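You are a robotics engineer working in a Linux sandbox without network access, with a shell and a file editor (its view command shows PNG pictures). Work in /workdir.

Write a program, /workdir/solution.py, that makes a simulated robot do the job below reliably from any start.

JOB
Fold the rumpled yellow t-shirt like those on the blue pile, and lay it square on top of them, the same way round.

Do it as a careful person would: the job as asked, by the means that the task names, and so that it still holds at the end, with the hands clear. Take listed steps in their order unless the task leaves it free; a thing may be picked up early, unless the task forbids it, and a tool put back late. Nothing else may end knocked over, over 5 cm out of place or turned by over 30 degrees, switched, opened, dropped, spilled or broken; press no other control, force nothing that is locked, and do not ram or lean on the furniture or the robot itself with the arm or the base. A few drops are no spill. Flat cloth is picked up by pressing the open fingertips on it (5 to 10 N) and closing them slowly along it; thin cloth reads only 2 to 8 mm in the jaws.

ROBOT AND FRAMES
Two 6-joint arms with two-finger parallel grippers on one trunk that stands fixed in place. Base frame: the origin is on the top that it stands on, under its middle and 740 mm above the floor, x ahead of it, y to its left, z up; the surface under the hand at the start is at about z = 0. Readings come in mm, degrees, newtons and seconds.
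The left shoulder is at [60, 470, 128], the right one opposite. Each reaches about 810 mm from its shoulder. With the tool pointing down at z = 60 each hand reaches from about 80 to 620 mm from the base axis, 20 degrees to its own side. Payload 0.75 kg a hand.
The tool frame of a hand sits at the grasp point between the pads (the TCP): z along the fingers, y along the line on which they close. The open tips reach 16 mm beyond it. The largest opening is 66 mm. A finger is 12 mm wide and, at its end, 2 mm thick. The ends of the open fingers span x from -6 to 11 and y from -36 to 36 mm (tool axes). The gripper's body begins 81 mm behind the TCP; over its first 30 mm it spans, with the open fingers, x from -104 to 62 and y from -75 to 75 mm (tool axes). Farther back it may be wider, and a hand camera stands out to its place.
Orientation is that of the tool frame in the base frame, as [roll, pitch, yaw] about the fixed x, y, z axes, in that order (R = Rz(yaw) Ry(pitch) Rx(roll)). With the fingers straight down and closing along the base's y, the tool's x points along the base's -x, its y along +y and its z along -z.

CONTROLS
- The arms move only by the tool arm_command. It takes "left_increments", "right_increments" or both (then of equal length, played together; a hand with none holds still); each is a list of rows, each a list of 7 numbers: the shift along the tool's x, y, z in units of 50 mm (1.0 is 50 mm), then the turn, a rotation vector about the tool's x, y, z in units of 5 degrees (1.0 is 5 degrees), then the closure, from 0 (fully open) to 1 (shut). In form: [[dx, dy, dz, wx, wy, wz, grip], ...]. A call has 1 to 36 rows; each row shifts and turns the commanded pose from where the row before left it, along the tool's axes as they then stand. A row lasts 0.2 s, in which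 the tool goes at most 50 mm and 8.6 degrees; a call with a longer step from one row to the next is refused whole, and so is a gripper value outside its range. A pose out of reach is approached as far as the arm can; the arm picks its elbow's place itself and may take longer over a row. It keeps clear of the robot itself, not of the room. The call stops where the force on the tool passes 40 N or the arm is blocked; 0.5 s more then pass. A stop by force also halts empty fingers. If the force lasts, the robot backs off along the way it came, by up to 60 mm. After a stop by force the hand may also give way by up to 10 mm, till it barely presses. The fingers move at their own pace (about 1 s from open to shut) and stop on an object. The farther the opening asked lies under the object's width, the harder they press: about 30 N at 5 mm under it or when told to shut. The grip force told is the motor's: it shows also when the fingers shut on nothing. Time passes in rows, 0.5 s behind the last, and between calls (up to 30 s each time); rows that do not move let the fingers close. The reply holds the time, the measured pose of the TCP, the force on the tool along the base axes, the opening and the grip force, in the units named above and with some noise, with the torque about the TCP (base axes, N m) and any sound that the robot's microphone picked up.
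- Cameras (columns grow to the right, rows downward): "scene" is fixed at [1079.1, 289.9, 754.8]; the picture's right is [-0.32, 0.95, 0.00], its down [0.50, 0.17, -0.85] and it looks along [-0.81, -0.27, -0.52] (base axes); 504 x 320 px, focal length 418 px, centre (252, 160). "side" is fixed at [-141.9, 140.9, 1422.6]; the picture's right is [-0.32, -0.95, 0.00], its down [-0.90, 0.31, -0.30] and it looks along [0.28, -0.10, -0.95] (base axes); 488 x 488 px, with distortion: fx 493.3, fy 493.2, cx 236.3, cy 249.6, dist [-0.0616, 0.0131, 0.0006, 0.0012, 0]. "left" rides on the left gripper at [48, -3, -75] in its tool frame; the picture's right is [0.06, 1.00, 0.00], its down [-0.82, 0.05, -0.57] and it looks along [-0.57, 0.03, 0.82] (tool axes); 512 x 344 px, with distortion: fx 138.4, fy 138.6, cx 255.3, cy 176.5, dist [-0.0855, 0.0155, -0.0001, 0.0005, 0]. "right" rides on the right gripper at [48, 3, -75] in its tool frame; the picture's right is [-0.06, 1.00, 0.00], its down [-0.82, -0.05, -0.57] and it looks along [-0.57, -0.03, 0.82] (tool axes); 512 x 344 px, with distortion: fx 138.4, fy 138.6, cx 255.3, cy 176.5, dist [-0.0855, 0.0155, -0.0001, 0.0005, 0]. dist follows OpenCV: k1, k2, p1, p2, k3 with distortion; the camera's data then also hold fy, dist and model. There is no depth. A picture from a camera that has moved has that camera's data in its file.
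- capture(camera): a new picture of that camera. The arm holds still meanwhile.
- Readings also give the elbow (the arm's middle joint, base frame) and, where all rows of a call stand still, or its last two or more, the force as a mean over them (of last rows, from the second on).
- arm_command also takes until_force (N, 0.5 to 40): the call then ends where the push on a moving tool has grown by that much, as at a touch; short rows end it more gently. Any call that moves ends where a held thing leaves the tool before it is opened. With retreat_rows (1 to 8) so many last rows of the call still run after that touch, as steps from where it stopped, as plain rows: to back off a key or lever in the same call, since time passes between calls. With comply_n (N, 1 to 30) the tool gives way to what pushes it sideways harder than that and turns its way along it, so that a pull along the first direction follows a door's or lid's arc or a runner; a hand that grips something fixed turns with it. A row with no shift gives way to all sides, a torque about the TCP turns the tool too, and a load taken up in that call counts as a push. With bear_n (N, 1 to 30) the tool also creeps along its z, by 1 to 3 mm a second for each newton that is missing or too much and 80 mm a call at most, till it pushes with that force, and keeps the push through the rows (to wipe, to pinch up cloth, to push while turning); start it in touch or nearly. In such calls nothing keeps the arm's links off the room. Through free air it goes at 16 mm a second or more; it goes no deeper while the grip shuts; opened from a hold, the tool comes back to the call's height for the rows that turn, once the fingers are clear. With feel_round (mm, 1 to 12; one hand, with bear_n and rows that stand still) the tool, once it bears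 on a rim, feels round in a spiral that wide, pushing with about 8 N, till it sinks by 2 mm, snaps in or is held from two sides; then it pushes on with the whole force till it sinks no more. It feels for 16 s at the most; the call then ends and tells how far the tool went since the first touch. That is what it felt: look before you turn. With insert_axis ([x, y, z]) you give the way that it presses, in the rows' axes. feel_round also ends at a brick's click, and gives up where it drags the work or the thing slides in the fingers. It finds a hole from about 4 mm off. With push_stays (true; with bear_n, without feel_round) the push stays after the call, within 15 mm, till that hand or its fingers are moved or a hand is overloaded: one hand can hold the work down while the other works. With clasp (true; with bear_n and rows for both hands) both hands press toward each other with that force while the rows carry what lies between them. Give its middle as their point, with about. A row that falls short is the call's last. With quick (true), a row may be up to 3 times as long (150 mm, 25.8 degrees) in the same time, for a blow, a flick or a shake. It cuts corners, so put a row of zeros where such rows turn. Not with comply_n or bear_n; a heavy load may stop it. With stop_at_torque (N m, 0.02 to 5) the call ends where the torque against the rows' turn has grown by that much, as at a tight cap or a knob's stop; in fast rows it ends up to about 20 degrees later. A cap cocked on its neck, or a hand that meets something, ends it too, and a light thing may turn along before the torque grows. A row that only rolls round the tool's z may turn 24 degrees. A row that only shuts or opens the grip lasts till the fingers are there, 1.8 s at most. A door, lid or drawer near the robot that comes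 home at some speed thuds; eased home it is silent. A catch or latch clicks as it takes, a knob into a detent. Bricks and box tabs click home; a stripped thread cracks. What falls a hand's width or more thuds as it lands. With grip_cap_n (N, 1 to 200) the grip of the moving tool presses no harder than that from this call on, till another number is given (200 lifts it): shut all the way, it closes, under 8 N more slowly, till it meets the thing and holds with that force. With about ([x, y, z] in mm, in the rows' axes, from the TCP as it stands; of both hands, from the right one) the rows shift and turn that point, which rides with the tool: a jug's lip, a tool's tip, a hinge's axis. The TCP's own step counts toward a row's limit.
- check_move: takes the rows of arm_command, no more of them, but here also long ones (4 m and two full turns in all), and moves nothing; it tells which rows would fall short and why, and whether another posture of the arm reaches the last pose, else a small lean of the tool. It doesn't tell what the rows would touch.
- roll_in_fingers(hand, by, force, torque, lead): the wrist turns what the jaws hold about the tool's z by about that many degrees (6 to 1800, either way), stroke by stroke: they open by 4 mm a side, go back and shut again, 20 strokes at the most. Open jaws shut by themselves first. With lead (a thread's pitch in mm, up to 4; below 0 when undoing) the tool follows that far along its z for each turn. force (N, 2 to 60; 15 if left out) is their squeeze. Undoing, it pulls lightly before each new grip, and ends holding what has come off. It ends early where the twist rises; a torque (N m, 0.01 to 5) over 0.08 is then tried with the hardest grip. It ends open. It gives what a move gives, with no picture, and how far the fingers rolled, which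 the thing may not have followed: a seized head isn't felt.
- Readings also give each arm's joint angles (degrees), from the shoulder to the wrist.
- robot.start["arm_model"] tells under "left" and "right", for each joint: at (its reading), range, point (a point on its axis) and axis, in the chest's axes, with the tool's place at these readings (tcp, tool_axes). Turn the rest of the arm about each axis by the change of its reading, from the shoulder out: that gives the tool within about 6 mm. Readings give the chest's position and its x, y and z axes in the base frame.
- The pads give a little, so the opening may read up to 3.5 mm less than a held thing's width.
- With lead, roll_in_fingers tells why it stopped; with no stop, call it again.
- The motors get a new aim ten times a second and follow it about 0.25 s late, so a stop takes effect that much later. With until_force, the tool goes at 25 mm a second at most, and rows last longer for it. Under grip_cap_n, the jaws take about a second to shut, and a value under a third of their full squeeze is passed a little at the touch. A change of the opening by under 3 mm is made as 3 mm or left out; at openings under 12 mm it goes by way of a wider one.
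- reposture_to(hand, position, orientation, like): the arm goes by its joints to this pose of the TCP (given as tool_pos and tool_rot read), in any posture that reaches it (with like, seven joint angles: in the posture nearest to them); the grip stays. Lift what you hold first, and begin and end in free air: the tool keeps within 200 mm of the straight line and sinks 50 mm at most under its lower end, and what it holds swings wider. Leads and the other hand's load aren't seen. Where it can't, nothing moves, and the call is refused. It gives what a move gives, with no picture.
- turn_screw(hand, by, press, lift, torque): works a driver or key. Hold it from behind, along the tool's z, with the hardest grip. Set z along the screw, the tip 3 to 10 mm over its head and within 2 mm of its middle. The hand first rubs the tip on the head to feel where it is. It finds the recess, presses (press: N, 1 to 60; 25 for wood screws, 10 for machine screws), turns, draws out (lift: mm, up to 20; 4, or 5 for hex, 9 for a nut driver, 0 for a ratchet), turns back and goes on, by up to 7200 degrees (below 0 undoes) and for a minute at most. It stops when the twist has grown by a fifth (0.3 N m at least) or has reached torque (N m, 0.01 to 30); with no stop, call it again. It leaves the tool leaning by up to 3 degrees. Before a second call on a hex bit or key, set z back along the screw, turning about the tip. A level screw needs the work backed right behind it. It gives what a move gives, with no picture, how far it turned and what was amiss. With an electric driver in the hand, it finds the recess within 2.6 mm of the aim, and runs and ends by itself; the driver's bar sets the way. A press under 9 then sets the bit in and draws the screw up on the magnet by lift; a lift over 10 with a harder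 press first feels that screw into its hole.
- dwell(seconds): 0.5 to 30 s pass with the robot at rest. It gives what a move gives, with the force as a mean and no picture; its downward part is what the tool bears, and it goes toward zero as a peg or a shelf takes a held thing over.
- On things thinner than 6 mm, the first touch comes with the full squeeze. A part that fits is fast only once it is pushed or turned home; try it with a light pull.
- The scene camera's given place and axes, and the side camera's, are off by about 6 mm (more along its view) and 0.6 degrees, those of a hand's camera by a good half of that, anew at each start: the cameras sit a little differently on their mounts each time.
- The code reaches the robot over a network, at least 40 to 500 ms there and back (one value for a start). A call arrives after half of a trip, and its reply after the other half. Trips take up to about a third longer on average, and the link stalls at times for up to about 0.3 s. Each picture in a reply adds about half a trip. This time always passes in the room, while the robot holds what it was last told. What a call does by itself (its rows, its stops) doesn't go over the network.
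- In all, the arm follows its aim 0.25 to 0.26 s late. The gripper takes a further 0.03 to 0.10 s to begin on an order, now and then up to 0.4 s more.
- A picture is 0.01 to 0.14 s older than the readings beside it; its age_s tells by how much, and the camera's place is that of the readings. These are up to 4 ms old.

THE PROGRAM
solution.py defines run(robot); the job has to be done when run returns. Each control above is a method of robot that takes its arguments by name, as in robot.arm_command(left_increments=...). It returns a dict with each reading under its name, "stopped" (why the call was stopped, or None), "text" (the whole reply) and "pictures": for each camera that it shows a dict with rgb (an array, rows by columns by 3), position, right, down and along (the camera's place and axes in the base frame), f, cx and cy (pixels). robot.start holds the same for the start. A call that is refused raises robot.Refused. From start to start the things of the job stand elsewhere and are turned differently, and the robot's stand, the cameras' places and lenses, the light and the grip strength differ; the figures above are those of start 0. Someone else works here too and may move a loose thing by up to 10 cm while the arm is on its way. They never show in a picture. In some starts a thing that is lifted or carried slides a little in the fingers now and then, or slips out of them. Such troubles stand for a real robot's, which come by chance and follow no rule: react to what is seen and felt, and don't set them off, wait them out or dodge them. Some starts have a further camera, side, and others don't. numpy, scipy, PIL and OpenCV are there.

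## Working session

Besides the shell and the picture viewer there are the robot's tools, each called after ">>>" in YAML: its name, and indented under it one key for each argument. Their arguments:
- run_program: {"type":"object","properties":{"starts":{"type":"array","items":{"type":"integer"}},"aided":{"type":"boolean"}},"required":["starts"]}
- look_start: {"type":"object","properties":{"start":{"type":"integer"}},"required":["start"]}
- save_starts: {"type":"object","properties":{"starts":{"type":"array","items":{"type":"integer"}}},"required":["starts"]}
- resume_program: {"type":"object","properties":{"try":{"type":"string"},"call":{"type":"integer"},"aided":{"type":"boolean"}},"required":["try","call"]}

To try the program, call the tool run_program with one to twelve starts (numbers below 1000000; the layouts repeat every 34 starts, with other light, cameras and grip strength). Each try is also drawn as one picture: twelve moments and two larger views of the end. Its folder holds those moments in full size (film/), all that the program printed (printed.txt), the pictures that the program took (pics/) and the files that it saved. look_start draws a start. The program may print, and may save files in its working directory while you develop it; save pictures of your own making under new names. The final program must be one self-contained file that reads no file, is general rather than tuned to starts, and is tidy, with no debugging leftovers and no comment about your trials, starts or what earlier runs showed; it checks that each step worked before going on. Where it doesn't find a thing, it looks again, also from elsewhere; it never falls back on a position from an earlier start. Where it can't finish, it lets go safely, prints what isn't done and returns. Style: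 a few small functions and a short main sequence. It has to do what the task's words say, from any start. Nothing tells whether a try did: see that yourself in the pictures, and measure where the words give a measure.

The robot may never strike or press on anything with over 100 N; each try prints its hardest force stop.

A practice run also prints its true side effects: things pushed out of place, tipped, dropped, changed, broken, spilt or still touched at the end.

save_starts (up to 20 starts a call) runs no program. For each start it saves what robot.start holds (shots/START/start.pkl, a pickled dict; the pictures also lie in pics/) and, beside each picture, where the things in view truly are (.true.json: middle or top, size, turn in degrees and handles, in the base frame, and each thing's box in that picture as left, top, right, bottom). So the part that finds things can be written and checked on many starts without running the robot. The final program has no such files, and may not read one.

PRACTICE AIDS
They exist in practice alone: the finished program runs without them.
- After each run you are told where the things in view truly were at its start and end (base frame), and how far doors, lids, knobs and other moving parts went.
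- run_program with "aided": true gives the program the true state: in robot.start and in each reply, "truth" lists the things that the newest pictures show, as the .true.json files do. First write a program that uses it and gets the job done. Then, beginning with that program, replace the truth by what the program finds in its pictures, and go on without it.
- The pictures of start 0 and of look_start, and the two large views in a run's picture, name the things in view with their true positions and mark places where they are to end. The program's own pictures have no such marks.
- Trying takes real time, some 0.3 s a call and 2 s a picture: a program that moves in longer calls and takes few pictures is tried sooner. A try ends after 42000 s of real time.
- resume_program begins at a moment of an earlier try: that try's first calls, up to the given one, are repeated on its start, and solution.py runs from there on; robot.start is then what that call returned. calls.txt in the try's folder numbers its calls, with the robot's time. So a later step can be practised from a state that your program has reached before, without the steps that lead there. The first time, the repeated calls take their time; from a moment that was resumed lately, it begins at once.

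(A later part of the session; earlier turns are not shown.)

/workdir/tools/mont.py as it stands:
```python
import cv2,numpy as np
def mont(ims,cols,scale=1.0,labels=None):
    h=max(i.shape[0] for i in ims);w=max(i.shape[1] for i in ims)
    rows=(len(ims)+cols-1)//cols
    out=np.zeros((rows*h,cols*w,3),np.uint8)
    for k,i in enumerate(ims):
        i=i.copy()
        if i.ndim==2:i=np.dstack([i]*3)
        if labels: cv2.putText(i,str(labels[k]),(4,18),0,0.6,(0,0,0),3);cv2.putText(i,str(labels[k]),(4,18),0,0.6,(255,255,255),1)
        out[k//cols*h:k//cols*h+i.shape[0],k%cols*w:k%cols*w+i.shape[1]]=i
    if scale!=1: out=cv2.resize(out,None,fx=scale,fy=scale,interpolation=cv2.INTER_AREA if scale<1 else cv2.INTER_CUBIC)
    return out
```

View /workdir/view/sc0.png

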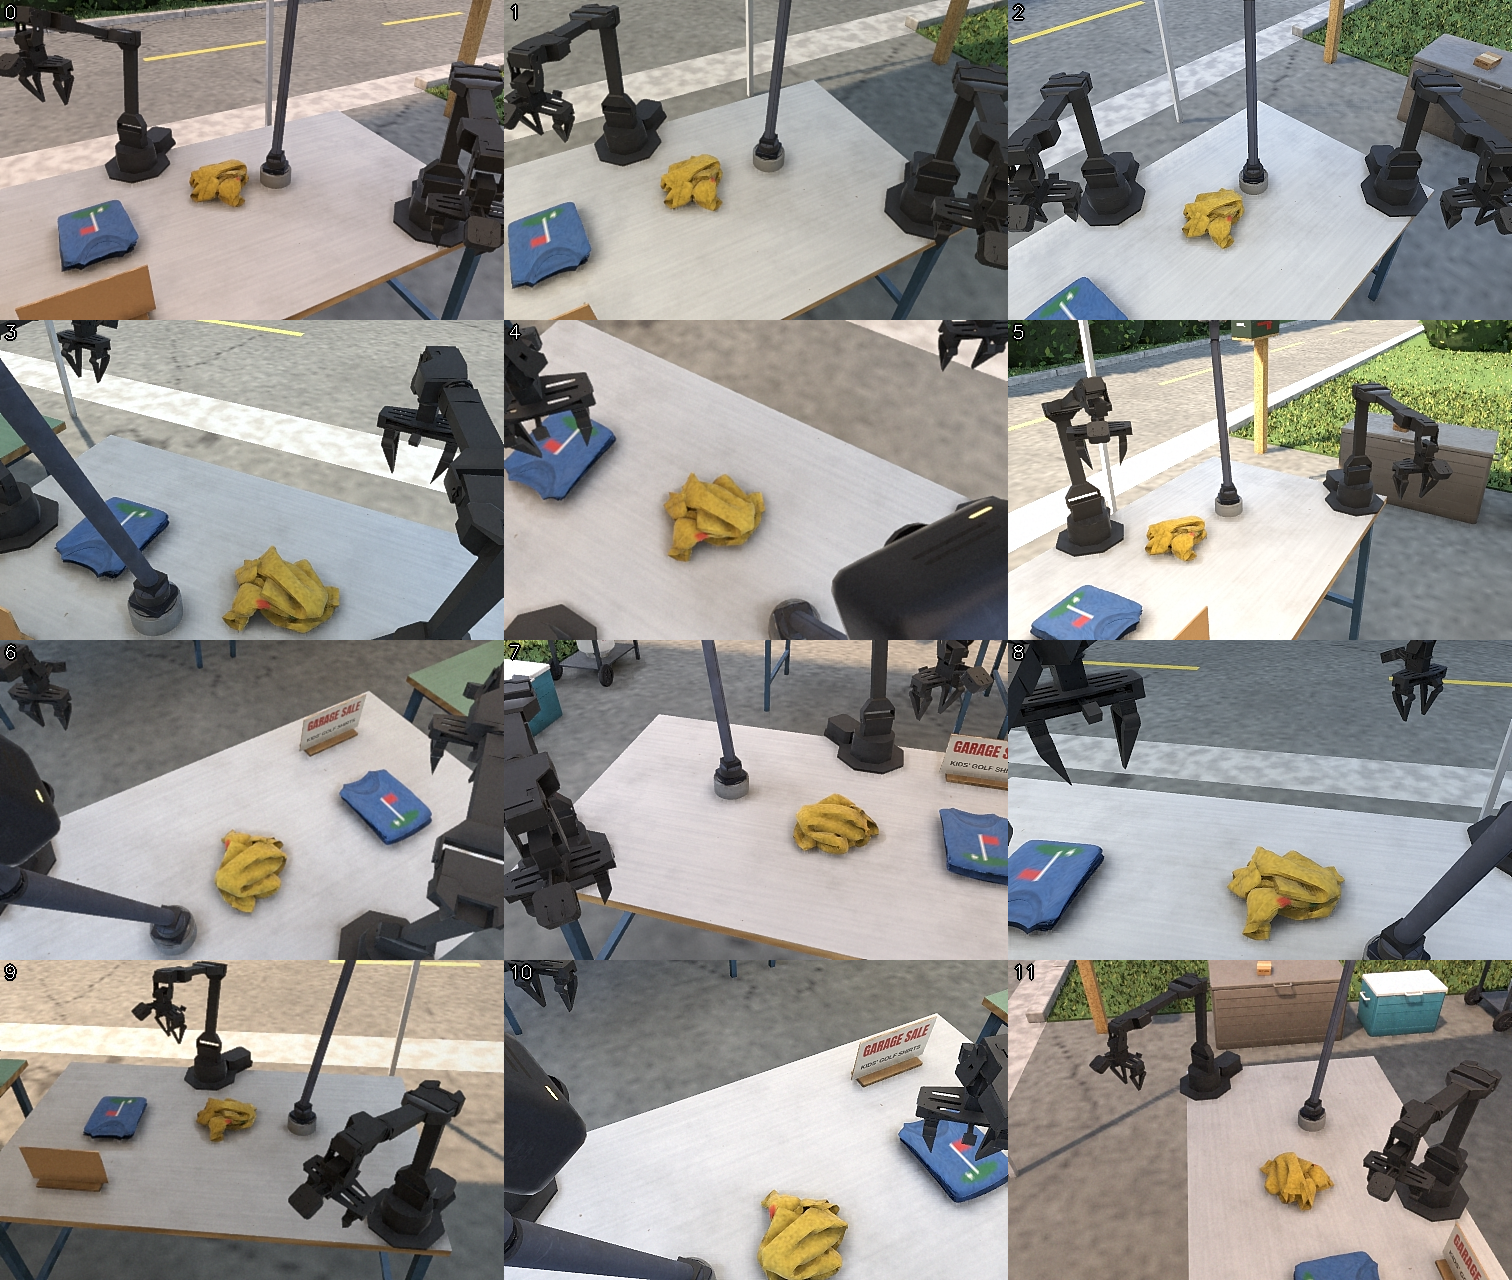

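View /workdir/view/sc1.png

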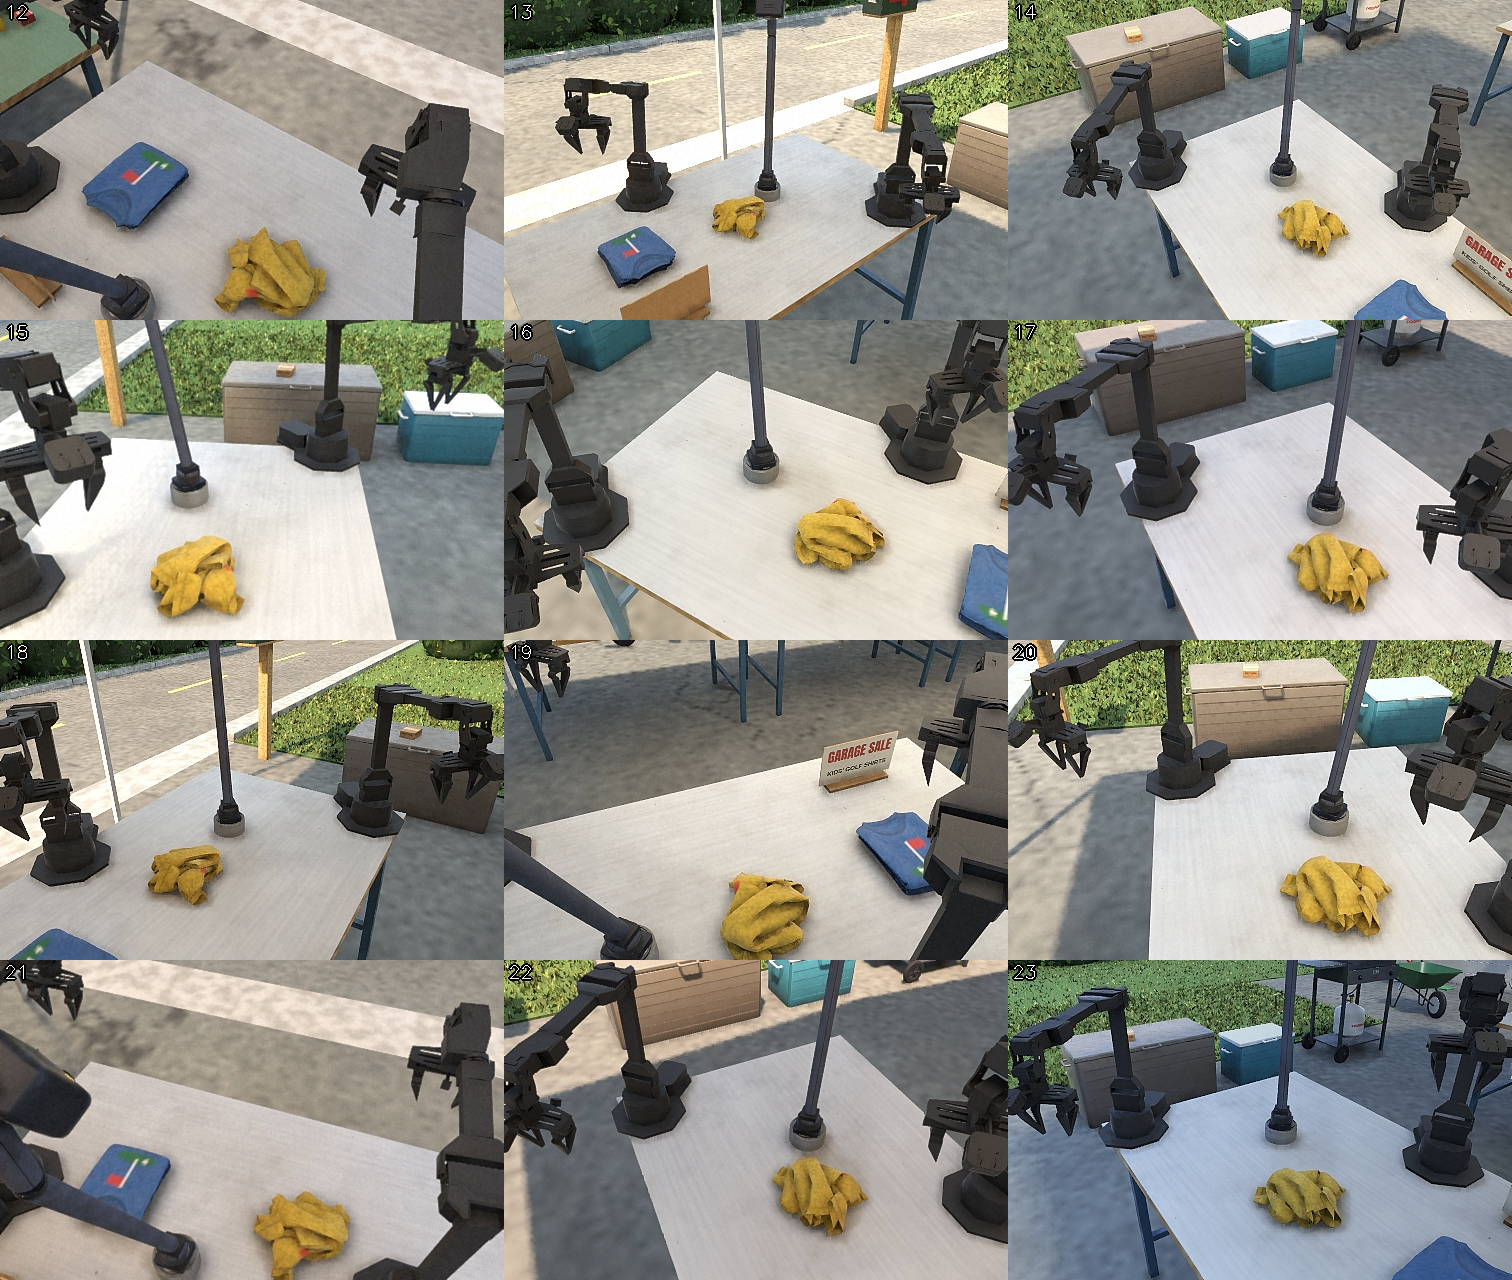

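View /workdir/view/sc2.png

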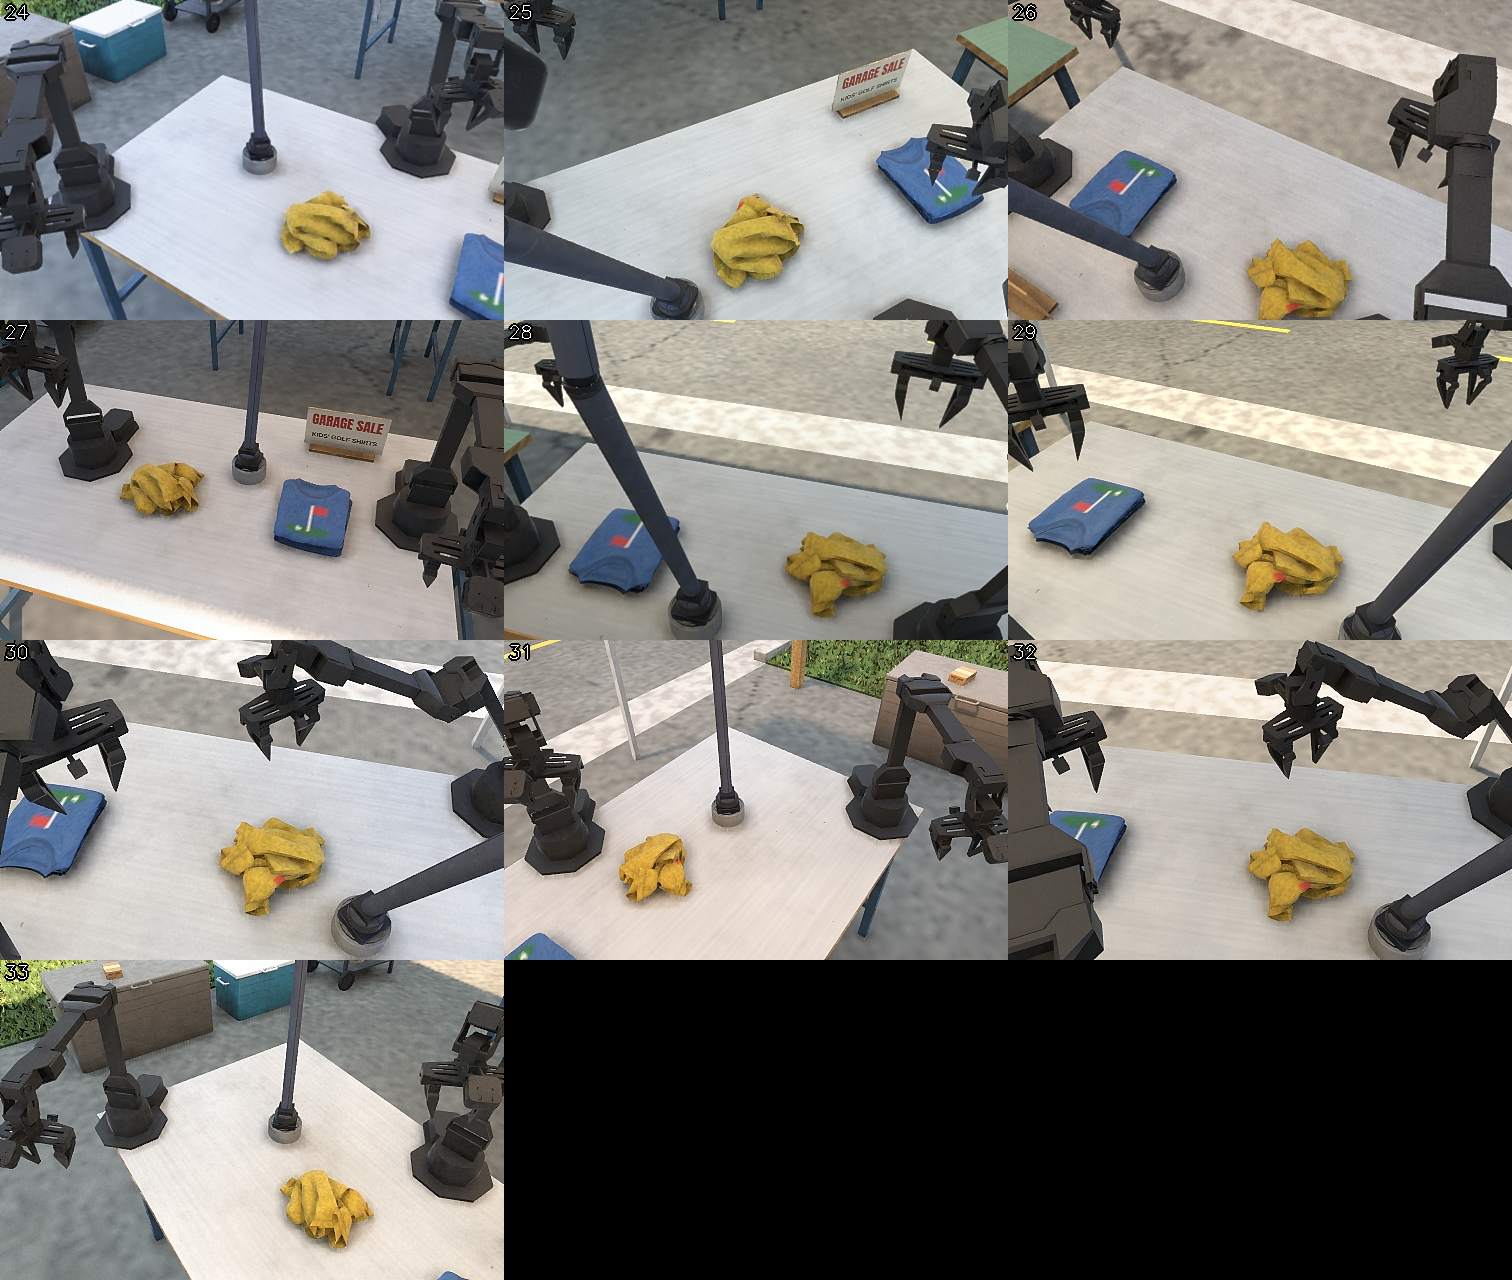

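```bash
cd /workdir; cat > tools/cam.py <<'E'
import cv2,numpy as np,json,pickle
def project(p,P):
    P=np.asarray(P,float)
    d=P-np.asarray(p['position'])
    z=d@np.asarray(p['along']); z=np.where(z>1,z,np.nan)
    x=d@np.asarray(p['right'])/z;y=d@np.asarray(p['down'])/z
    if 'dist' in p:
        k1,k2,p1,p2,k3=p['dist'];r2=x*x+y*y;g=1+k1*r2+k2*r2*r2+k3*r2**3
        x,y=x*g+2*p1*x*y+p2*(r2+2*x*x),y*g+p1*(r2+2*y*y)+2*p2*x*y
    return np.stack([p['cx']+p['f']*x,p['cy']+p.get('fy',p['f'])*y],-1)
def top(p,x0=-400,x1=800,y0=-800,y1=800,s=3.,z=0):
    xs=np.arange(x1,x0,-s);ys=np.arange(y1,y0,-s)
    X,Y=np.meshgrid(xs,ys,indexing='ij')
    uv=np.nan_to_num(project(p,np.dstack([X,Y,X*0+z])),nan=-9).astype(np.float32)
    return cv2.remap(np.ascontiguousarray(p['rgb'][...,::-1]),uv[...,0],uv[...,1],cv2.INTER_CUBIC)
def load(path):
    p=json.load(open(path[:-4]+'.json'));p['rgb']=cv2.imread(path)[...,::-1];return p
def start(s): return pickle.load(open(f'/workdir/shots/{s}/start.pkl','rb'))
E
python3 -c "
import sys;sys.path.insert(0,'tools')
from cam import *
from mont import mont
S=[];L=[]
for s in range(34):
    d=start(s);p=d['pictures']['side']
    t=json.load(open(f'shots/{s}/pics/000_side.true.json'))
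    y=t['things'][0]
    print(s,p['position'],p['along'],p['f'],p['rgb'].shape,[(x['name'][:6],x['centre'][:2],x.get('yaw')) for x in t['things'][1:]])
    print('     ',y['centre'],y['own_corners'],y['neck'])
    S.append(top(p,s=4))
cv2.imwrite('view/top0.png',mont(S[:16],4,labels=list(range(16))))
cv2.imwrite('view/top1.png',mont(S[16:],4,labels=list(range(16,34))))
"; python3 -c "import mujoco;print(mujoco.__version__)"
```

```text
0 [-141.9  140.9 1422.6] [ 0.2846 -0.0963 -0.9538] 493.3 (488, 488, 3) [('folded', [414.0, -370.0], -44.0), ('folded', [420.0, -377.0], -46.0)]
      [85.0, -151.0, 28.0] [[40.0, -199.0, 2.0], [131.0, -213.0, 2.0], [169.0, -199.0, 1.0], [-8.0, -152.0, 1.0]] [149.0, -72.0, 2.0]
1 [  91.7  -13.5 1062.7] [ 0.208  -0.0182 -0.9779] 313.5 (488, 488, 3) [('folded', [485.0, -441.0], -44.0), ('folded', [491.0, -448.0], -46.0)]
      [166.0, -180.0, 28.0] [[127.0, -233.0, 2.0], [219.0, -236.0, 2.0], [255.0, -217.0, 1.0], [73.0, -192.0, 1.0]] [220.0, -93.0, 2.0]
2 [ 160.3  -91.4 1078.5] [ 0.2148  0.0757 -0.9737] 368.6 (488, 488, 3) [('folded', [485.0, -441.0], -44.0), ('folded', [491.0, -448.0], -46.0)]
      [143.0, -123.0, 28.0] [[81.0, -143.0, 2.0], [153.0, -200.0, 2.0], [194.0, -205.0, 1.0], [60.0, -79.0, 1.0]] [237.0, -84.0, 2.0]
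3 [ -22.6   42.2 1449.3] [ 0.1777 -0.0013 -0.9841] 527.8 (488, 488, 3) [('folded', [119.0, 205.0], 91.0)]
      [141.0, -199.0, 28.0] [[197.0, -234.0, 2.0], [194.0, -142.0, 2.0], [173.0, -107.0, 1.0], [160.0, -290.0, 1.0]] [52.0, -151.0, 2.0]
4 [ 630.   -64.3 1004.4] [-0.4777  0.2264 -0.8488] 619.0 (488, 488, 3) [('folded', [512.0, 414.0], 46.0), ('folded', [518.0, 420.0], 44.0)]
      [273.0, 103.0, 28.0] [[313.0, 51.0, 2.0], [343.0, 137.0, 2.0], [335.0, 178.0, 1.0], [259.0, 11.0, 1.0]] [206.0, 180.0, 2.0]
5 [ 159.8   62.  1075.6] [ 0.0122  0.0786 -0.9968] 456.4 (488, 488, 3) [('folded', [485.0, -441.0], -44.0), ('folded', [491.0, -447.0], -46.0)]
      [156.0, -196.0, 28.0] [[91.0, -207.0, 2.0], [154.0, -274.0, 2.0], [193.0, -285.0, 1.0], [81.0, -140.0, 1.0]] [255.0, -173.0, 2.0]
6 [ 134.1  173.3 1105.5] [ 0.1638 -0.0679 -0.9841] 453.0 (488, 488, 3) [('folded', [485.0, -441.0], -44.0), ('folded', [491.0, -447.0], -46.0)]
      [201.0, -123.0, 28.0] [[152.0, -166.0, 2.0], [241.0, -189.0, 2.0], [281.0, -178.0, 1.0], [108.0, -116.0, 1.0]] [272.0, -49.0, 2.0]
7 [ -92.7 -142.  1349.6] [ 0.2673  0.0686 -0.9612] 508.8 (488, 488, 3) [('folded', [512.0, 414.0], 46.0), ('folded', [518.0, 420.0], 44.0), ('sale s', [332.0, 658.0], 45.0)]
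      [284.0, 148.0, 28.0] [[325.0, 97.0, 2.0], [353.0, 184.0, 2.0], [344.0, 224.0, 1.0], [272.0, 55.0, 1.0]] [215.0, 223.0, 2.0]
8 [ 639.3   23.  1005.2] [-0.5253 -0.1126 -0.8434] 373.7 (488, 488, 3) [('folded', [512.0, 414.0], 46.0), ('folded', [518.0, 420.0], 44.0)]
      [236.0, 33.0, 28.0] [[262.0, -27.0, 2.0], [311.0, 50.0, 2.0], [313.0, 91.0, 1.0], [200.0, -53.0, 1.0]] [188.0, 123.0, 2.0]
9 [  47.   114.  1027.6] [ 0.1829 -0.0329 -0.9826] 341.2 (488, 488, 3) [('folded', [485.0, -441.0], -44.0), ('folded', [491.0, -448.0], -46.0)]
      [180.0, -195.0, 28.0] [[125.0, -229.0, 2.0], [208.0, -267.0, 2.0], [249.0, -263.0, 1.0], [90.0, -171.0, 1.0]] [263.0, -135.0, 2.0]
10 [1.075e+02 9.000e-01 1.407e+03] [ 0.145   0.107  -0.9836] 619.0 (488, 488, 3) [('folded', [485.0, -441.0], -44.0), ('folded', [491.0, -448.0], -46.0)]
      [163.0, -165.0, 28.0] [[119.0, -214.0, 2.0], [210.0, -227.0, 2.0], [248.0, -212.0, 1.0], [70.0, -168.0, 1.0]] [226.0, -85.0, 2.0]
11 [ 738.5  -90.2 1024.7] [-0.5341  0.0906 -0.8405] 368.7 (488, 488, 3) [('folded', [512.0, 414.0], 46.0), ('folded', [518.0, 420.0], 44.0), ('sale s', [332.0, 658.0], 45.0)]
      [278.0, 112.0, 28.0] [[317.0, 60.0, 2.0], [348.0, 146.0, 2.0], [341.0, 186.0, 1.0], [262.0, 20.0, 1.0]] [212.0, 190.0, 2.0]
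12 [ 147.8  118.4 1092.9] [ 0.1079 -0.0015 -0.9942] 408.2 (488, 488, 3) [('folded', [219.0, 205.0], 91.0), ('folded', [220.0, 213.0], 89.0)]
      [222.0, -189.0, 28.0] [[282.0, -216.0, 2.0], [266.0, -126.0, 2.0], [240.0, -94.0, 1.0], [254.0, -277.0, 1.0]] [127.0, -155.0, 2.0]
13 [ 119.3   67.2 1139.3] [-0.0062  0.1289 -0.9916] 549.8 (488, 488, 3) [('folded', [415.0, -370.0], -44.0), ('folded', [420.0, -377.0], -46.0)]
      [167.0, -79.0, 28.0] [[109.0, -109.0, 2.0], [190.0, -154.0, 2.0], [230.0, -153.0, 1.0], [79.0, -49.0, 1.0]] [254.0, -26.0, 2.0]
14 [  32.3   92.8 1033.6] [ 0.2832 -0.0495 -0.9578] 356.2 (488, 488, 3) [('folded', [512.0, 414.0], 46.0), ('folded', [518.0, 420.0], 44.0), ('sale s', [332.0, 658.0], 45.0)]
      [230.0, 131.0, 28.0] [[238.0, 66.0, 2.0], [307.0, 127.0, 2.0], [320.0, 166.0, 1.0], [172.0, 58.0, 1.0]] [209.0, 231.0, 2.0]
15 [ 135.4 -104.8 1405.4] [ 0.1201  0.2055 -0.9713] 619.0 (488, 488, 3) [('folded', [521.0, -476.0], -44.0), ('folded', [526.0, -483.0], -46.0)]
      [279.0, -155.0, 28.0] [[214.0, -161.0, 2.0], [272.0, -232.0, 2.0], [310.0, -247.0, 1.0], [208.0, -94.0, 1.0]] [380.0, -138.0, 2.0]
16 [ 165.6  -68.  1401.7] [ 0.0101 -0.0813 -0.9966] 619.0 (488, 488, 3) [('folded', [512.0, 414.0], 46.0), ('folded', [518.0, 420.0], 44.0), ('sale s', [332.0, 658.0], 45.0)]
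      [270.0, 119.0, 28.0] [[322.0, 80.0, 2.0], [327.0, 172.0, 2.0], [309.0, 208.0, 1.0], [282.0, 27.0, 1.0]] [184.0, 174.0, 2.0]
17 [ -27.6  -66.4 1375.8] [ 0.1553 -0.0241 -0.9876] 566.6 (488, 488, 3) [('folded', [441.0, 344.0], 46.0), ('folded', [448.0, 349.0], 44.0), ('sale s', [262.0, 587.0], 45.0)]
      [202.0, 60.0, 28.0] [[222.0, -2.0, 2.0], [278.0, 71.0, 2.0], [284.0, 111.0, 1.0], [158.0, -23.0, 1.0]] [162.0, 154.0, 2.0]
18 [ 209.8   69.3 1087.9] [-0.1348 -0.1611 -0.9777] 619.0 (488, 488, 3) [('folded', [485.0, -441.0], -44.0), ('folded', [491.0, -447.0], -46.0)]
      [203.0, -151.0, 28.0] [[138.0, -156.0, 2.0], [195.0, -228.0, 2.0], [233.0, -243.0, 1.0], [133.0, -89.0, 1.0]] [303.0, -135.0, 2.0]
19 [ 756.3  -43.4 1046.3] [-0.5801  0.0534 -0.8128] 333.2 (488, 488, 3) [('folded', [485.0, -441.0], -44.0), ('folded', [491.0, -448.0], -46.0)]
      [183.0, -193.0, 28.0] [[141.0, -244.0, 2.0], [233.0, -252.0, 2.0], [270.0, -235.0, 1.0], [90.0, -202.0, 1.0]] [241.0, -110.0, 2.0]
20 [  37.3  -72.2 1002.2] [ 0.197   0.048  -0.9792] 335.4 (488, 488, 3) [('folded', [512.0, 414.0], 46.0), ('folded', [518.0, 420.0], 44.0), ('sale s', [332.0, 658.0], 45.0)]
      [226.0, 137.0, 28.0] [[277.0, 96.0, 2.0], [285.0, 187.0, 2.0], [268.0, 224.0, 1.0], [233.0, 44.0, 1.0]] [143.0, 196.0, 2.0]
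21 [ 124.5  174.2 1131.1] [ 0.1164 -0.0504 -0.9919] 406.1 (488, 488, 3) []
      [157.0, -238.0, 28.0] [[222.0, -250.0, 2.0], [185.0, -166.0, 2.0], [152.0, -142.0, 1.0], [209.0, -316.0, 1.0]] [56.0, -228.0, 2.0]
22 [ 147.1 -143.1 1039.8] [ 0.0493 -0.0486 -0.9976] 462.3 (488, 488, 3) [('folded', [512.0, 414.0], 46.0), ('folded', [518.0, 420.0], 44.0)]
      [184.0, 76.0, 28.0] [[207.0, 15.0, 2.0], [260.0, 90.0, 2.0], [263.0, 131.0, 1.0], [145.0, -9.0, 1.0]] [140.0, 168.0, 2.0]
23 [ -95.9 -213.7 1360.4] [ 0.3027  0.1299 -0.9442] 517.2 (488, 488, 3) [('folded', [512.0, 414.0], 46.0), ('sale s', [332.0, 658.0], 45.0), ('folded', [518.0, 420.0], 44.0)]
      [303.0, 97.0, 28.0] [[342.0, 45.0, 2.0], [373.0, 131.0, 2.0], [365.0, 172.0, 1.0], [288.0, 5.0, 1.0]] [236.0, 174.0, 2.0]
24 [ 156.7  -61.7 1052.1] [ 0.0123 -0.1134 -0.9935] 492.6 (488, 488, 3) [('folded', [512.0, 414.0], 46.0), ('folded', [518.0, 420.0], 44.0), ('sale s', [332.0, 658.0], 45.0)]
      [278.0, 99.0, 28.0] [[330.0, 59.0, 2.0], [335.0, 151.0, 2.0], [317.0, 187.0, 1.0], [289.0, 6.0, 1.0]] [192.0, 154.0, 2.0]
25 [ 643.5   85.  1049.7] [-0.4698 -0.2738 -0.8392] 619.0 (488, 488, 3) [('folded', [485.0, -441.0], -44.0), ('folded', [491.0, -448.0], -46.0)]
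      [193.0, -96.0, 28.0] [[133.0, -121.0, 2.0], [209.0, -172.0, 2.0], [250.0, -175.0, 1.0], [108.0, -59.0, 1.0]] [285.0, -51.0, 2.0]
26 [ -96.6 -131.  1420.6] [ 0.2866  0.0876 -0.954 ] 574.5 (488, 488, 3) [('folded', [119.0, 205.0], 91.0), ('folded', [120.0, 213.0], 89.0)]
      [134.0, -257.0, 28.0] [[199.0, -267.0, 2.0], [161.0, -184.0, 2.0], [127.0, -161.0, 1.0], [188.0, -334.0, 1.0]] [33.0, -248.0, 2.0]
27 [ -78.2  -87.7 1062.6] [ 0.3451  0.0617 -0.9365] 403.2 (488, 488, 3) [('folded', [119.0, 205.0], 91.0), ('folded', [120.0, 213.0], 89.0)]
      [144.0, -204.0, 28.0] [[197.0, -243.0, 2.0], [200.0, -151.0, 2.0], [181.0, -115.0, 1.0], [157.0, -297.0, 1.0]] [57.0, -151.0, 2.0]
28 [ 346.8  381.1 1028.7] [-0.2302 -0.587  -0.7762] 619.0 (488, 488, 3) [('folded', [119.0, 205.0], 91.0), ('folded', [120.0, 213.0], 89.0)]
      [193.0, -248.0, 28.0] [[258.0, -260.0, 2.0], [221.0, -176.0, 2.0], [188.0, -152.0, 1.0], [245.0, -326.0, 1.0]] [92.0, -238.0, 2.0]
29 [ -64.7  129.7 1362.9] [ 0.2707 -0.0769 -0.9596] 522.1 (488, 488, 3) [('folded', [512.0, 414.0], 46.0), ('folded', [518.0, 420.0], 44.0), ('sale s', [332.0, 658.0], 45.0)]
      [216.0, 54.0, 28.0] [[249.0, -3.0, 2.0], [290.0, 79.0, 2.0], [287.0, 120.0, 1.0], [190.0, -36.0, 1.0]] [159.0, 138.0, 2.0]
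30 [392.6  37.2 904.1] [-0.3902  0.0431 -0.9197] 619.0 (488, 488, 3) [('folded', [512.0, 414.0], 46.0), ('folded', [518.0, 420.0], 44.0)]
      [201.0, 52.0, 28.0] [[240.0, 0.0, 2.0], [271.0, 86.0, 2.0], [263.0, 126.0, 1.0], [186.0, -40.0, 1.0]] [134.0, 129.0, 2.0]
31 [  32.2  205.9 1015.8] [ 0.2314 -0.0653 -0.9707] 416.8 (488, 488, 3) [('folded', [485.0, -441.0], -44.0), ('folded', [491.0, -448.0], -46.0)]
      [181.0, -208.0, 28.0] [[132.0, -250.0, 2.0], [220.0, -274.0, 2.0], [260.0, -264.0, 1.0], [88.0, -199.0, 1.0]] [253.0, -135.0, 2.0]
32 [  44.3  -33.7 1274.1] [ 0.1503  0.196  -0.969 ] 619.0 (488, 488, 3) [('folded', [512.0, 414.0], 46.0), ('folded', [518.0, 420.0], 44.0), ('sale s', [332.0, 658.0], 45.0)]
      [212.0, 45.0, 28.0] [[241.0, -14.0, 2.0], [286.0, 67.0, 2.0], [285.0, 107.0, 1.0], [180.0, -43.0, 1.0]] [159.0, 132.0, 2.0]
33 [ -77.9  -77.8 1368.3] [ 0.2165  0.0278 -0.9759] 500.3 (488, 488, 3) [('folded', [512.0, 414.0], 46.0), ('folded', [518.0, 420.0], 44.0)]
      [259.0, 135.0, 28.0] [[267.0, 70.0, 2.0], [336.0, 131.0, 2.0], [349.0, 169.0, 1.0], [201.0, 62.0, 1.0]] [239.0, 235.0, 2.0]
3.10.0
```

View /workdir/view/top0.png

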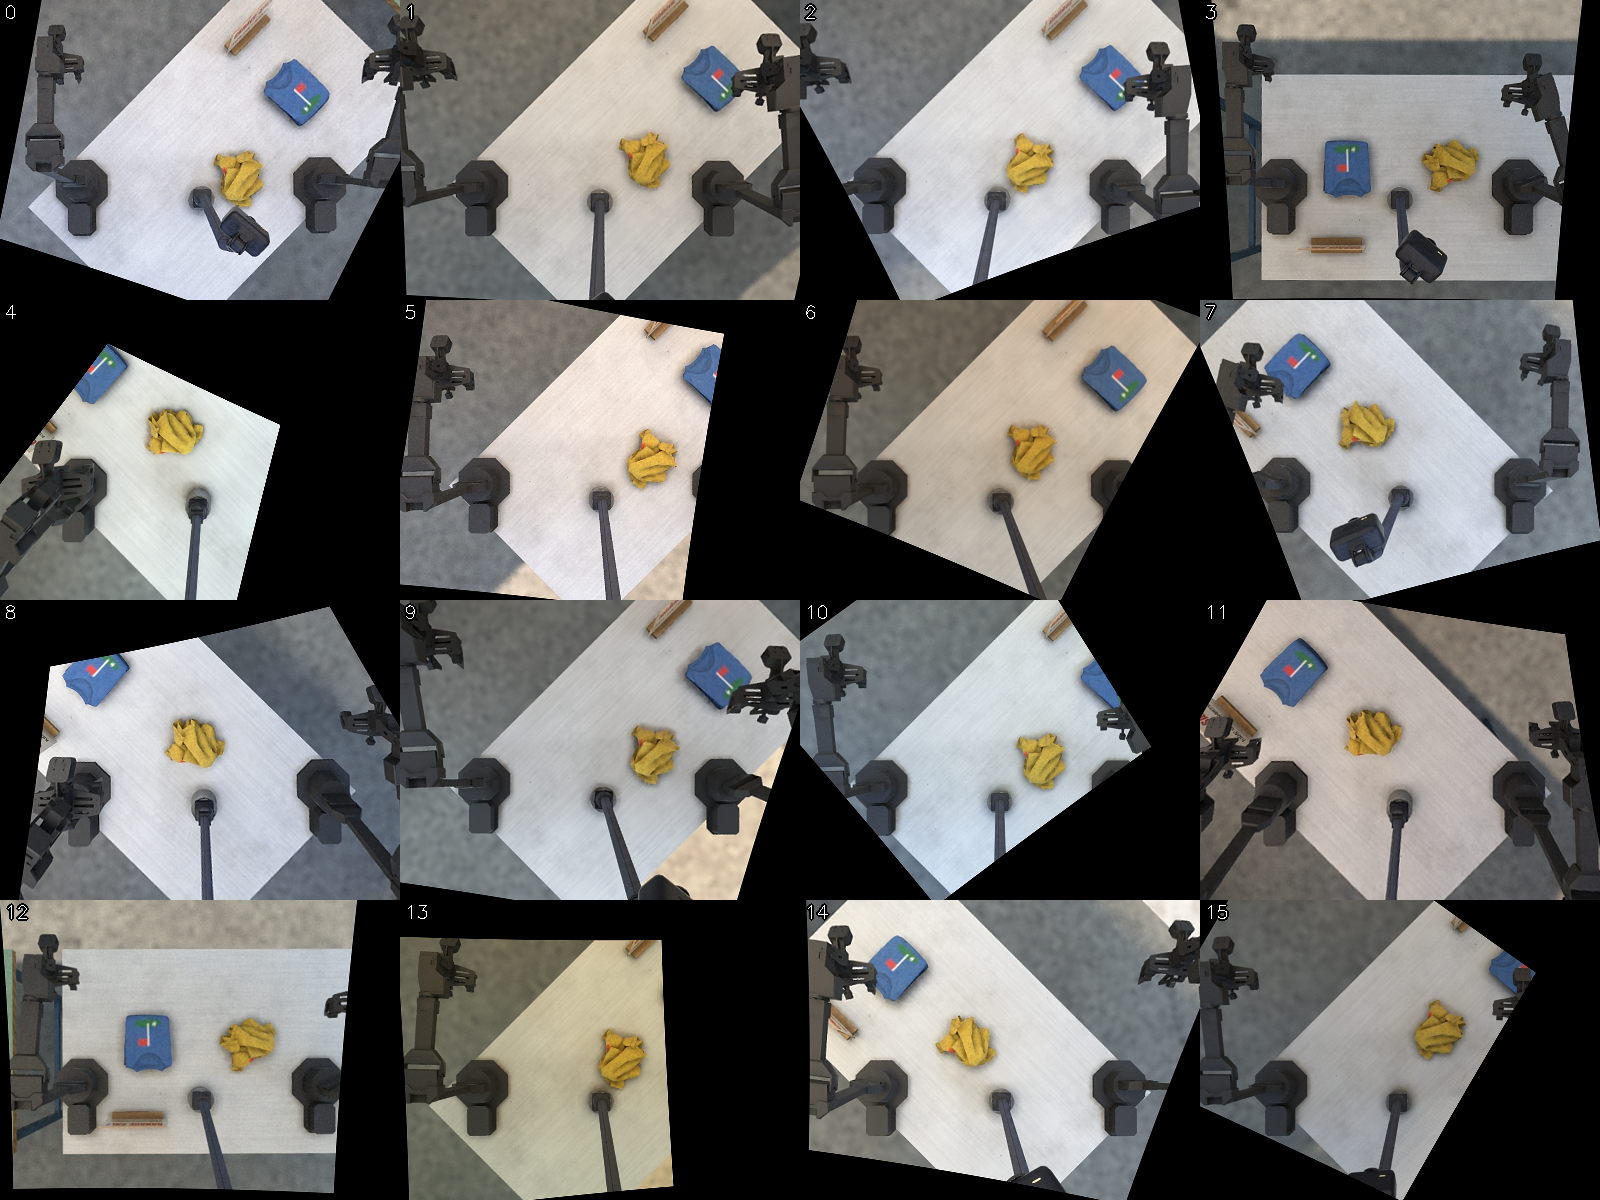

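```bash
cd /workdir; cat > solution.py <<'E'
import time, numpy as np
from scipy.spatial.transform import Rotation as Rot
def pose(r,h):
    return np.array(r[h+'_tool_pos']),Rot.from_euler('xyz',r[h+'_tool_rot'],degrees=True)
def rows(p,R,q,Q,g,step=45):
    w=(R.inv()*Q).as_rotvec(degrees=True)
    n=int(max(1,np.ceil(np.linalg.norm(q-p)/step),np.ceil(np.linalg.norm(w)/8)))
    out=[]
    for i in range(n):
        Ri=R*Rot.from_rotvec(w*i/n,degrees=True)
        out.append(list(Ri.inv().apply((q-p)/n)/50)+list(w/n/5)+[g])
    return out
def run(robot):
    r=robot.start
    t0=time.time()
    def cmd(tag,**k):
        nonlocal r
        r=robot.arm_command(**k)
        print('==',tag,round(time.time()-t0,1),list(r['pictures']));print(r['text']);print([x for x in r.get('truth',[]) if 'yellow' in str(x)][:1])
    D=Rot.from_euler('xyz',[180,0,270],degrees=True)
    p,R=pose(r,'right')
    c=np.array([201.,-123,0])
    cmd('over',right_increments=rows(p,R,c+[0,0,150],D,0))
    cmd('still',right_increments=[[0,0,0,0,0,0,0]])
    cmd('still',right_increments=[[0,0,0,0,0,0,0]])
    p,R=pose(r,'right')
    cmd('down',right_increments=rows(p,R,c+[0,0,50],D,0,25))
    cmd('close',right_increments=[[0,0,0,0,0,0,1]])
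    p,R=pose(r,'right')
    cmd('up',right_increments=rows(p,R,c+[30,0,480],Rot.from_euler('z',90,degrees=True)*Rot.from_euler('y',-70,degrees=True)*Rot.from_euler('xyz',[180,0,180],degrees=True),1,30))
    for cam in ['scene','side','left','right']:
        q=robot.capture(camera=cam);print(cam,time.time()-t0,q.get('t'),list(q))
    print(robot.check_move(right_increments=[[0,0,4,0,0,0,1],[0,0,4,0,0,0,1]]))
E
```

```text
(no output)
```

>>> run_program:
  starts: [6]
  aided: true

```text
start 6: the program ran to its end; ended at 12 s after 11 calls; force stops 0; side effects: sale tee is still touched; picture: runs/003_start6/film.png
truly, at the start (base frame, mm): yellow t-shirt middle [201.0, -123.0, 28.0], its own corners (two of the hem, then the upper outer ends) [[152.0, -166.0, 2.0], [241.0, -189.0, 2.0], [281.0, -178.0, 1.0], [108.0, -116.0, 1.0]], the middle of its top edge [272.0, -49.0, 2.0], 20% lying open; folded blue t-shirt middle [485.0, -441.0, 31.0], turned -44.0 degrees; folded blue t-shirt middle [491.0, -447.0, 10.0], turned -46.0 degrees
truly, at the end (base frame, mm): yellow t-shirt middle [226.0, -97.0, 331.0], its own corners (two of the hem, then the upper outer ends) [[236.0, -121.0, 279.0], [241.0, -91.0, 385.0], [295.0, -104.0, 269.0], [182.0, -162.0, 140.0]], the middle of its top edge [264.0, -21.0, 196.0], 13% lying open
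 [0.0, 1.0, 0.0], [0.0, 0.0, 1.0]]
[{'name': 'yellow t-shirt', 'centre': [201.0, -123.0, 23.0], 'corners': [[306.0, -52.0, 8.0], [107.0, -82.0, 6.0], [87.0, -158.0, 13.0], [284.0, -196.0, 11.0]], 'top_z': 68.0, 'own_corners': [[152.0, -167.0, 2.0], [242.0, -186.0, 2.0], [281.0, -178.0, 1.0], [108.0, -116.0, 1.0]], 'lies_open': 0.2, 'neck': [272.0, -49.0, 2.0]}]
== up 108.9 []
t: 11.6
left_tool_pos: [393.8, 469.1, 201.4]
left_tool_rot: [-179.9, -1.3, 179.6]
left_wrist_force: [-1.0, -0.1, -1.1]
left_torque: [0.04, 0.0, 0.03]
left_gripper_width: 65.9
left_grip_force: 0.1
left_joint angles: [0.1, -3.7, 0.0, 99.5, 0.0, 85.5, -0.3]
left_elbow: [100.0, 469.9, 431.1]
right_tool_pos: [229.4, -122.3, 474.9]
right_tool_rot: [179.5, 68.8, -89.8]
right_wrist_force: [-2.7, -0.9, -5.3]
right_torque: [-0.06, -0.09, -0.07]
right_gripper_width: 8.9
right_grip_force: 32.7
right_joint angles: [43.3, -18.9, 0.0, 86.2, 50.0, 63.8, -49.1]
right_elbow: [29.9, -498.1, 430.9]
right joints allow a turn about the tool's z of: [220.0, -120.0]
chest position: [-0.0, -0.2, 127.9]
chest axes: [[1.0, 0.0, 0.0], [0.0, 1.0, 0.0], [0.0, 0.0, 1.0]]
[{'name': 'yellow t-shirt', 'centre': [226.0, -96.0, 330.0], 'corners': [[292.0, -22.0, 203.0], [193.0, -19.0, 185.0], [179.0, -200.0, 227.0], [304.0, -120.0, 292.0]], 'top_z': 496.0, 'own_corners': [[234.0, -118.0, 278.0], [242.0, -91.0, 384.0], [293.0, -108.0, 268.0], [177.0, -164.0, 140.0]], 'lies_open': 0.13, 'neck': [268.0, -20.0, 196.0]}]
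scene 110.73152160644531 None ['stopped', 'text', 'taken', 'truth', 'pictures']
side 112.56269216537476 None ['stopped', 'text', 'taken', 'truth', 'pictures']
left 114.61856532096863 None ['stopped', 'text', 'taken', 'truth', 'pictures']
right 117.70979905128479 None ['stopped', 'text', 'taken', 'truth', 'pictures']
{'stopped': None, 'text': 'right hand would fall short: row 2 (row 2: the arm is stretched; short by 38.0 mm and 0.0 degrees; no clear posture reaches the last pose from here)', 'right hand would fall short': 'row 2 (row 2: the arm is stretched; short by 38.0 mm and 0.0 degrees; no clear posture reaches the last pose from here)', 'truth': [{'name': 'yellow t-shirt', 'centre': [225.0, -97.0, 331.0], 'corners': [[281.0, -19.0, 203.0], [187.0, -18.0, 187.0], [188.0, -200.0, 227.0], [307.0, -113.0, 293.0]], 'top_z': 497.0, 'own_corners': [[236.0, -121.0, 278.0], [241.0, -91.0, 385.0], [295.0, -104.0, 268.0], [181.0, -164.0, 140.0]], 'lies_open': 0.13, 'neck': [263.0, -23.0, 196.0]}], 'pictures': {}}
```

```bash
cd /workdir; ls -R runs/003_start6 | head -50; cat runs/003_start6/calls.txt | cut -c1-300; grep -E "==|right_tool|^t:|right_grip|right_wrist|allow" runs/003_start6/printed.txt; cat runs/003_start6/printed.txt | head -24
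```

```text
runs/003_start6:
calls.txt
film
film.png
pics
printed.txt
solution.py

runs/003_start6/film:
00_0s.png
01_0s.png
02_6s.png
03_6s.png
04_6s.png
05_12s.png
06_12s.png
07_12s.png
08_12s.png
09_12s.png
10_12s.png
11_12s.png

runs/003_start6/pics:
000_left.json
000_left.png
000_right.json
000_right.png
000_scene.json
000_scene.png
000_side.json
000_side.png
009_scene.json
009_scene.png
010_side.json
010_side.png
011_left.json
011_left.png
012_right.json
012_right.png
1 3.0 s arm_command
2 3.8 s arm_command
3 4.6 s arm_command
4 6.0 s arm_command
5 8.0 s arm_command
6 11.6 s arm_command
7 11.7 s capture
8 11.8 s capture
9 11.9 s capture
10 12.0 s capture
11 12.2 s check_move
== over 2.3 []
t: 3.0
right_tool_pos: [202.6, -130.7, 144.7]
right_tool_rot: [-179.5, -1.4, -90.6]
right_wrist_force: [-2.4, -5.0, -1.6]
right_gripper_width: 65.9
right_grip_force: 0.1
right joints allow a turn about the tool's z of: [190.0, -150.0]
== still 2.9 []
t: 3.8
right_tool_pos: [203.3, -129.7, 144.6]
right_tool_rot: [-179.5, -1.3, -90.5]
right_wrist_force: [-1.3, -5.4, -0.9]
right_gripper_width: 65.9
right_grip_force: 0.0
right joints allow a turn about the tool's z of: [190.0, -150.0]
== still 3.4 []
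t: 4.6
right_tool_pos: [203.3, -129.7, 144.6]
right_tool_rot: [-179.5, -1.3, -90.5]
right_wrist_force: [-2.2, -5.6, -1.6]
right_gripper_width: 65.9
right_grip_force: 0.1
right joints allow a turn about the tool's z of: [190.0, -150.0]
== down 10.6 []
t: 6.0
right_tool_pos: [202.4, -116.4, 55.1]
right_tool_rot: [-179.5, 0.5, -89.7]
right_wrist_force: [0.8, -0.1, 2.0]
right_gripper_width: 65.9
right_grip_force: 0.0
right joints allow a turn about the tool's z of: [190.0, -150.0]
== close 53.1 []
t: 8.0
right_tool_pos: [201.5, -116.8, 51.1]
right_tool_rot: [-179.7, 0.5, -89.8]
right_wrist_force: [0.9, 1.2, 1.4]
right_gripper_width: 8.9
right_grip_force: 32.9
right joints allow a turn about the tool's z of: [190.0, -150.0]
== up 108.9 []
t: 11.6
right_tool_pos: [229.4, -122.3, 474.9]
right_tool_rot: [179.5, 68.8, -89.8]
right_wrist_force: [-2.7, -0.9, -5.3]
right_gripper_width: 8.9
right_grip_force: 32.7
right joints allow a turn about the tool's z of: [220.0, -120.0]
== over 2.3 []
t: 3.0
left_tool_pos: [393.8, 469.1, 201.4]
left_tool_rot: [-180.0, -1.3, 179.6]
left_wrist_force: [-0.9, -1.4, -0.4]
left_torque: [0.06, -0.03, 0.0]
left_gripper_width: 65.9
left_grip_force: 0.0
left_joint angles: [0.1, -3.7, 0.0, 99.5, 0.0, 85.5, -0.3]
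left_elbow: [100.0, 469.9, 431.1]
right_tool_pos: [202.6, -130.7, 144.7]
right_tool_rot: [-179.5, -1.4, -90.6]
right_wrist_force: [-2.4, -5.0, -1.6]
right_torque: [-0.1, 0.1, -0.06]
right_gripper_width: 65.9
right_grip_force: 0.1
right_joint angles: [67.7, 4.4, 0.0, 100.7, -1.0, 76.0, -21.5]
right_elbow: [90.9, -394.0, 422.9]
right joints allow a turn about the tool's z of: [190.0, -150.0]
chest position: [-0.0, -0.2, 127.9]
chest axes: [[1.0, 0.0, 0.0], [0.0, 1.0, 0.0], [0.0, 0.0, 1.0]]
[{'name': 'yellow t-shirt', 'centre': [201.0, -123.0, 28.0], 'corners': [[305.0, -50.0, 7.0], [120.0, -66.0, 38.0], [87.0, -158.0, 13.0], [287.0, -195.0, 11.0]], 'top_z': 73.0, 'own_corners': [[152.0, -166.0, 2.0], [241.0, -189.0, 2.0], [281.0, -178.0, 1.0], [108.0, -116.0, 1.0]], 'lies_open': 0.2, 'neck': [272.0, -49.0, 2.0]}]
== still 2.9 []
t: 3.8
```

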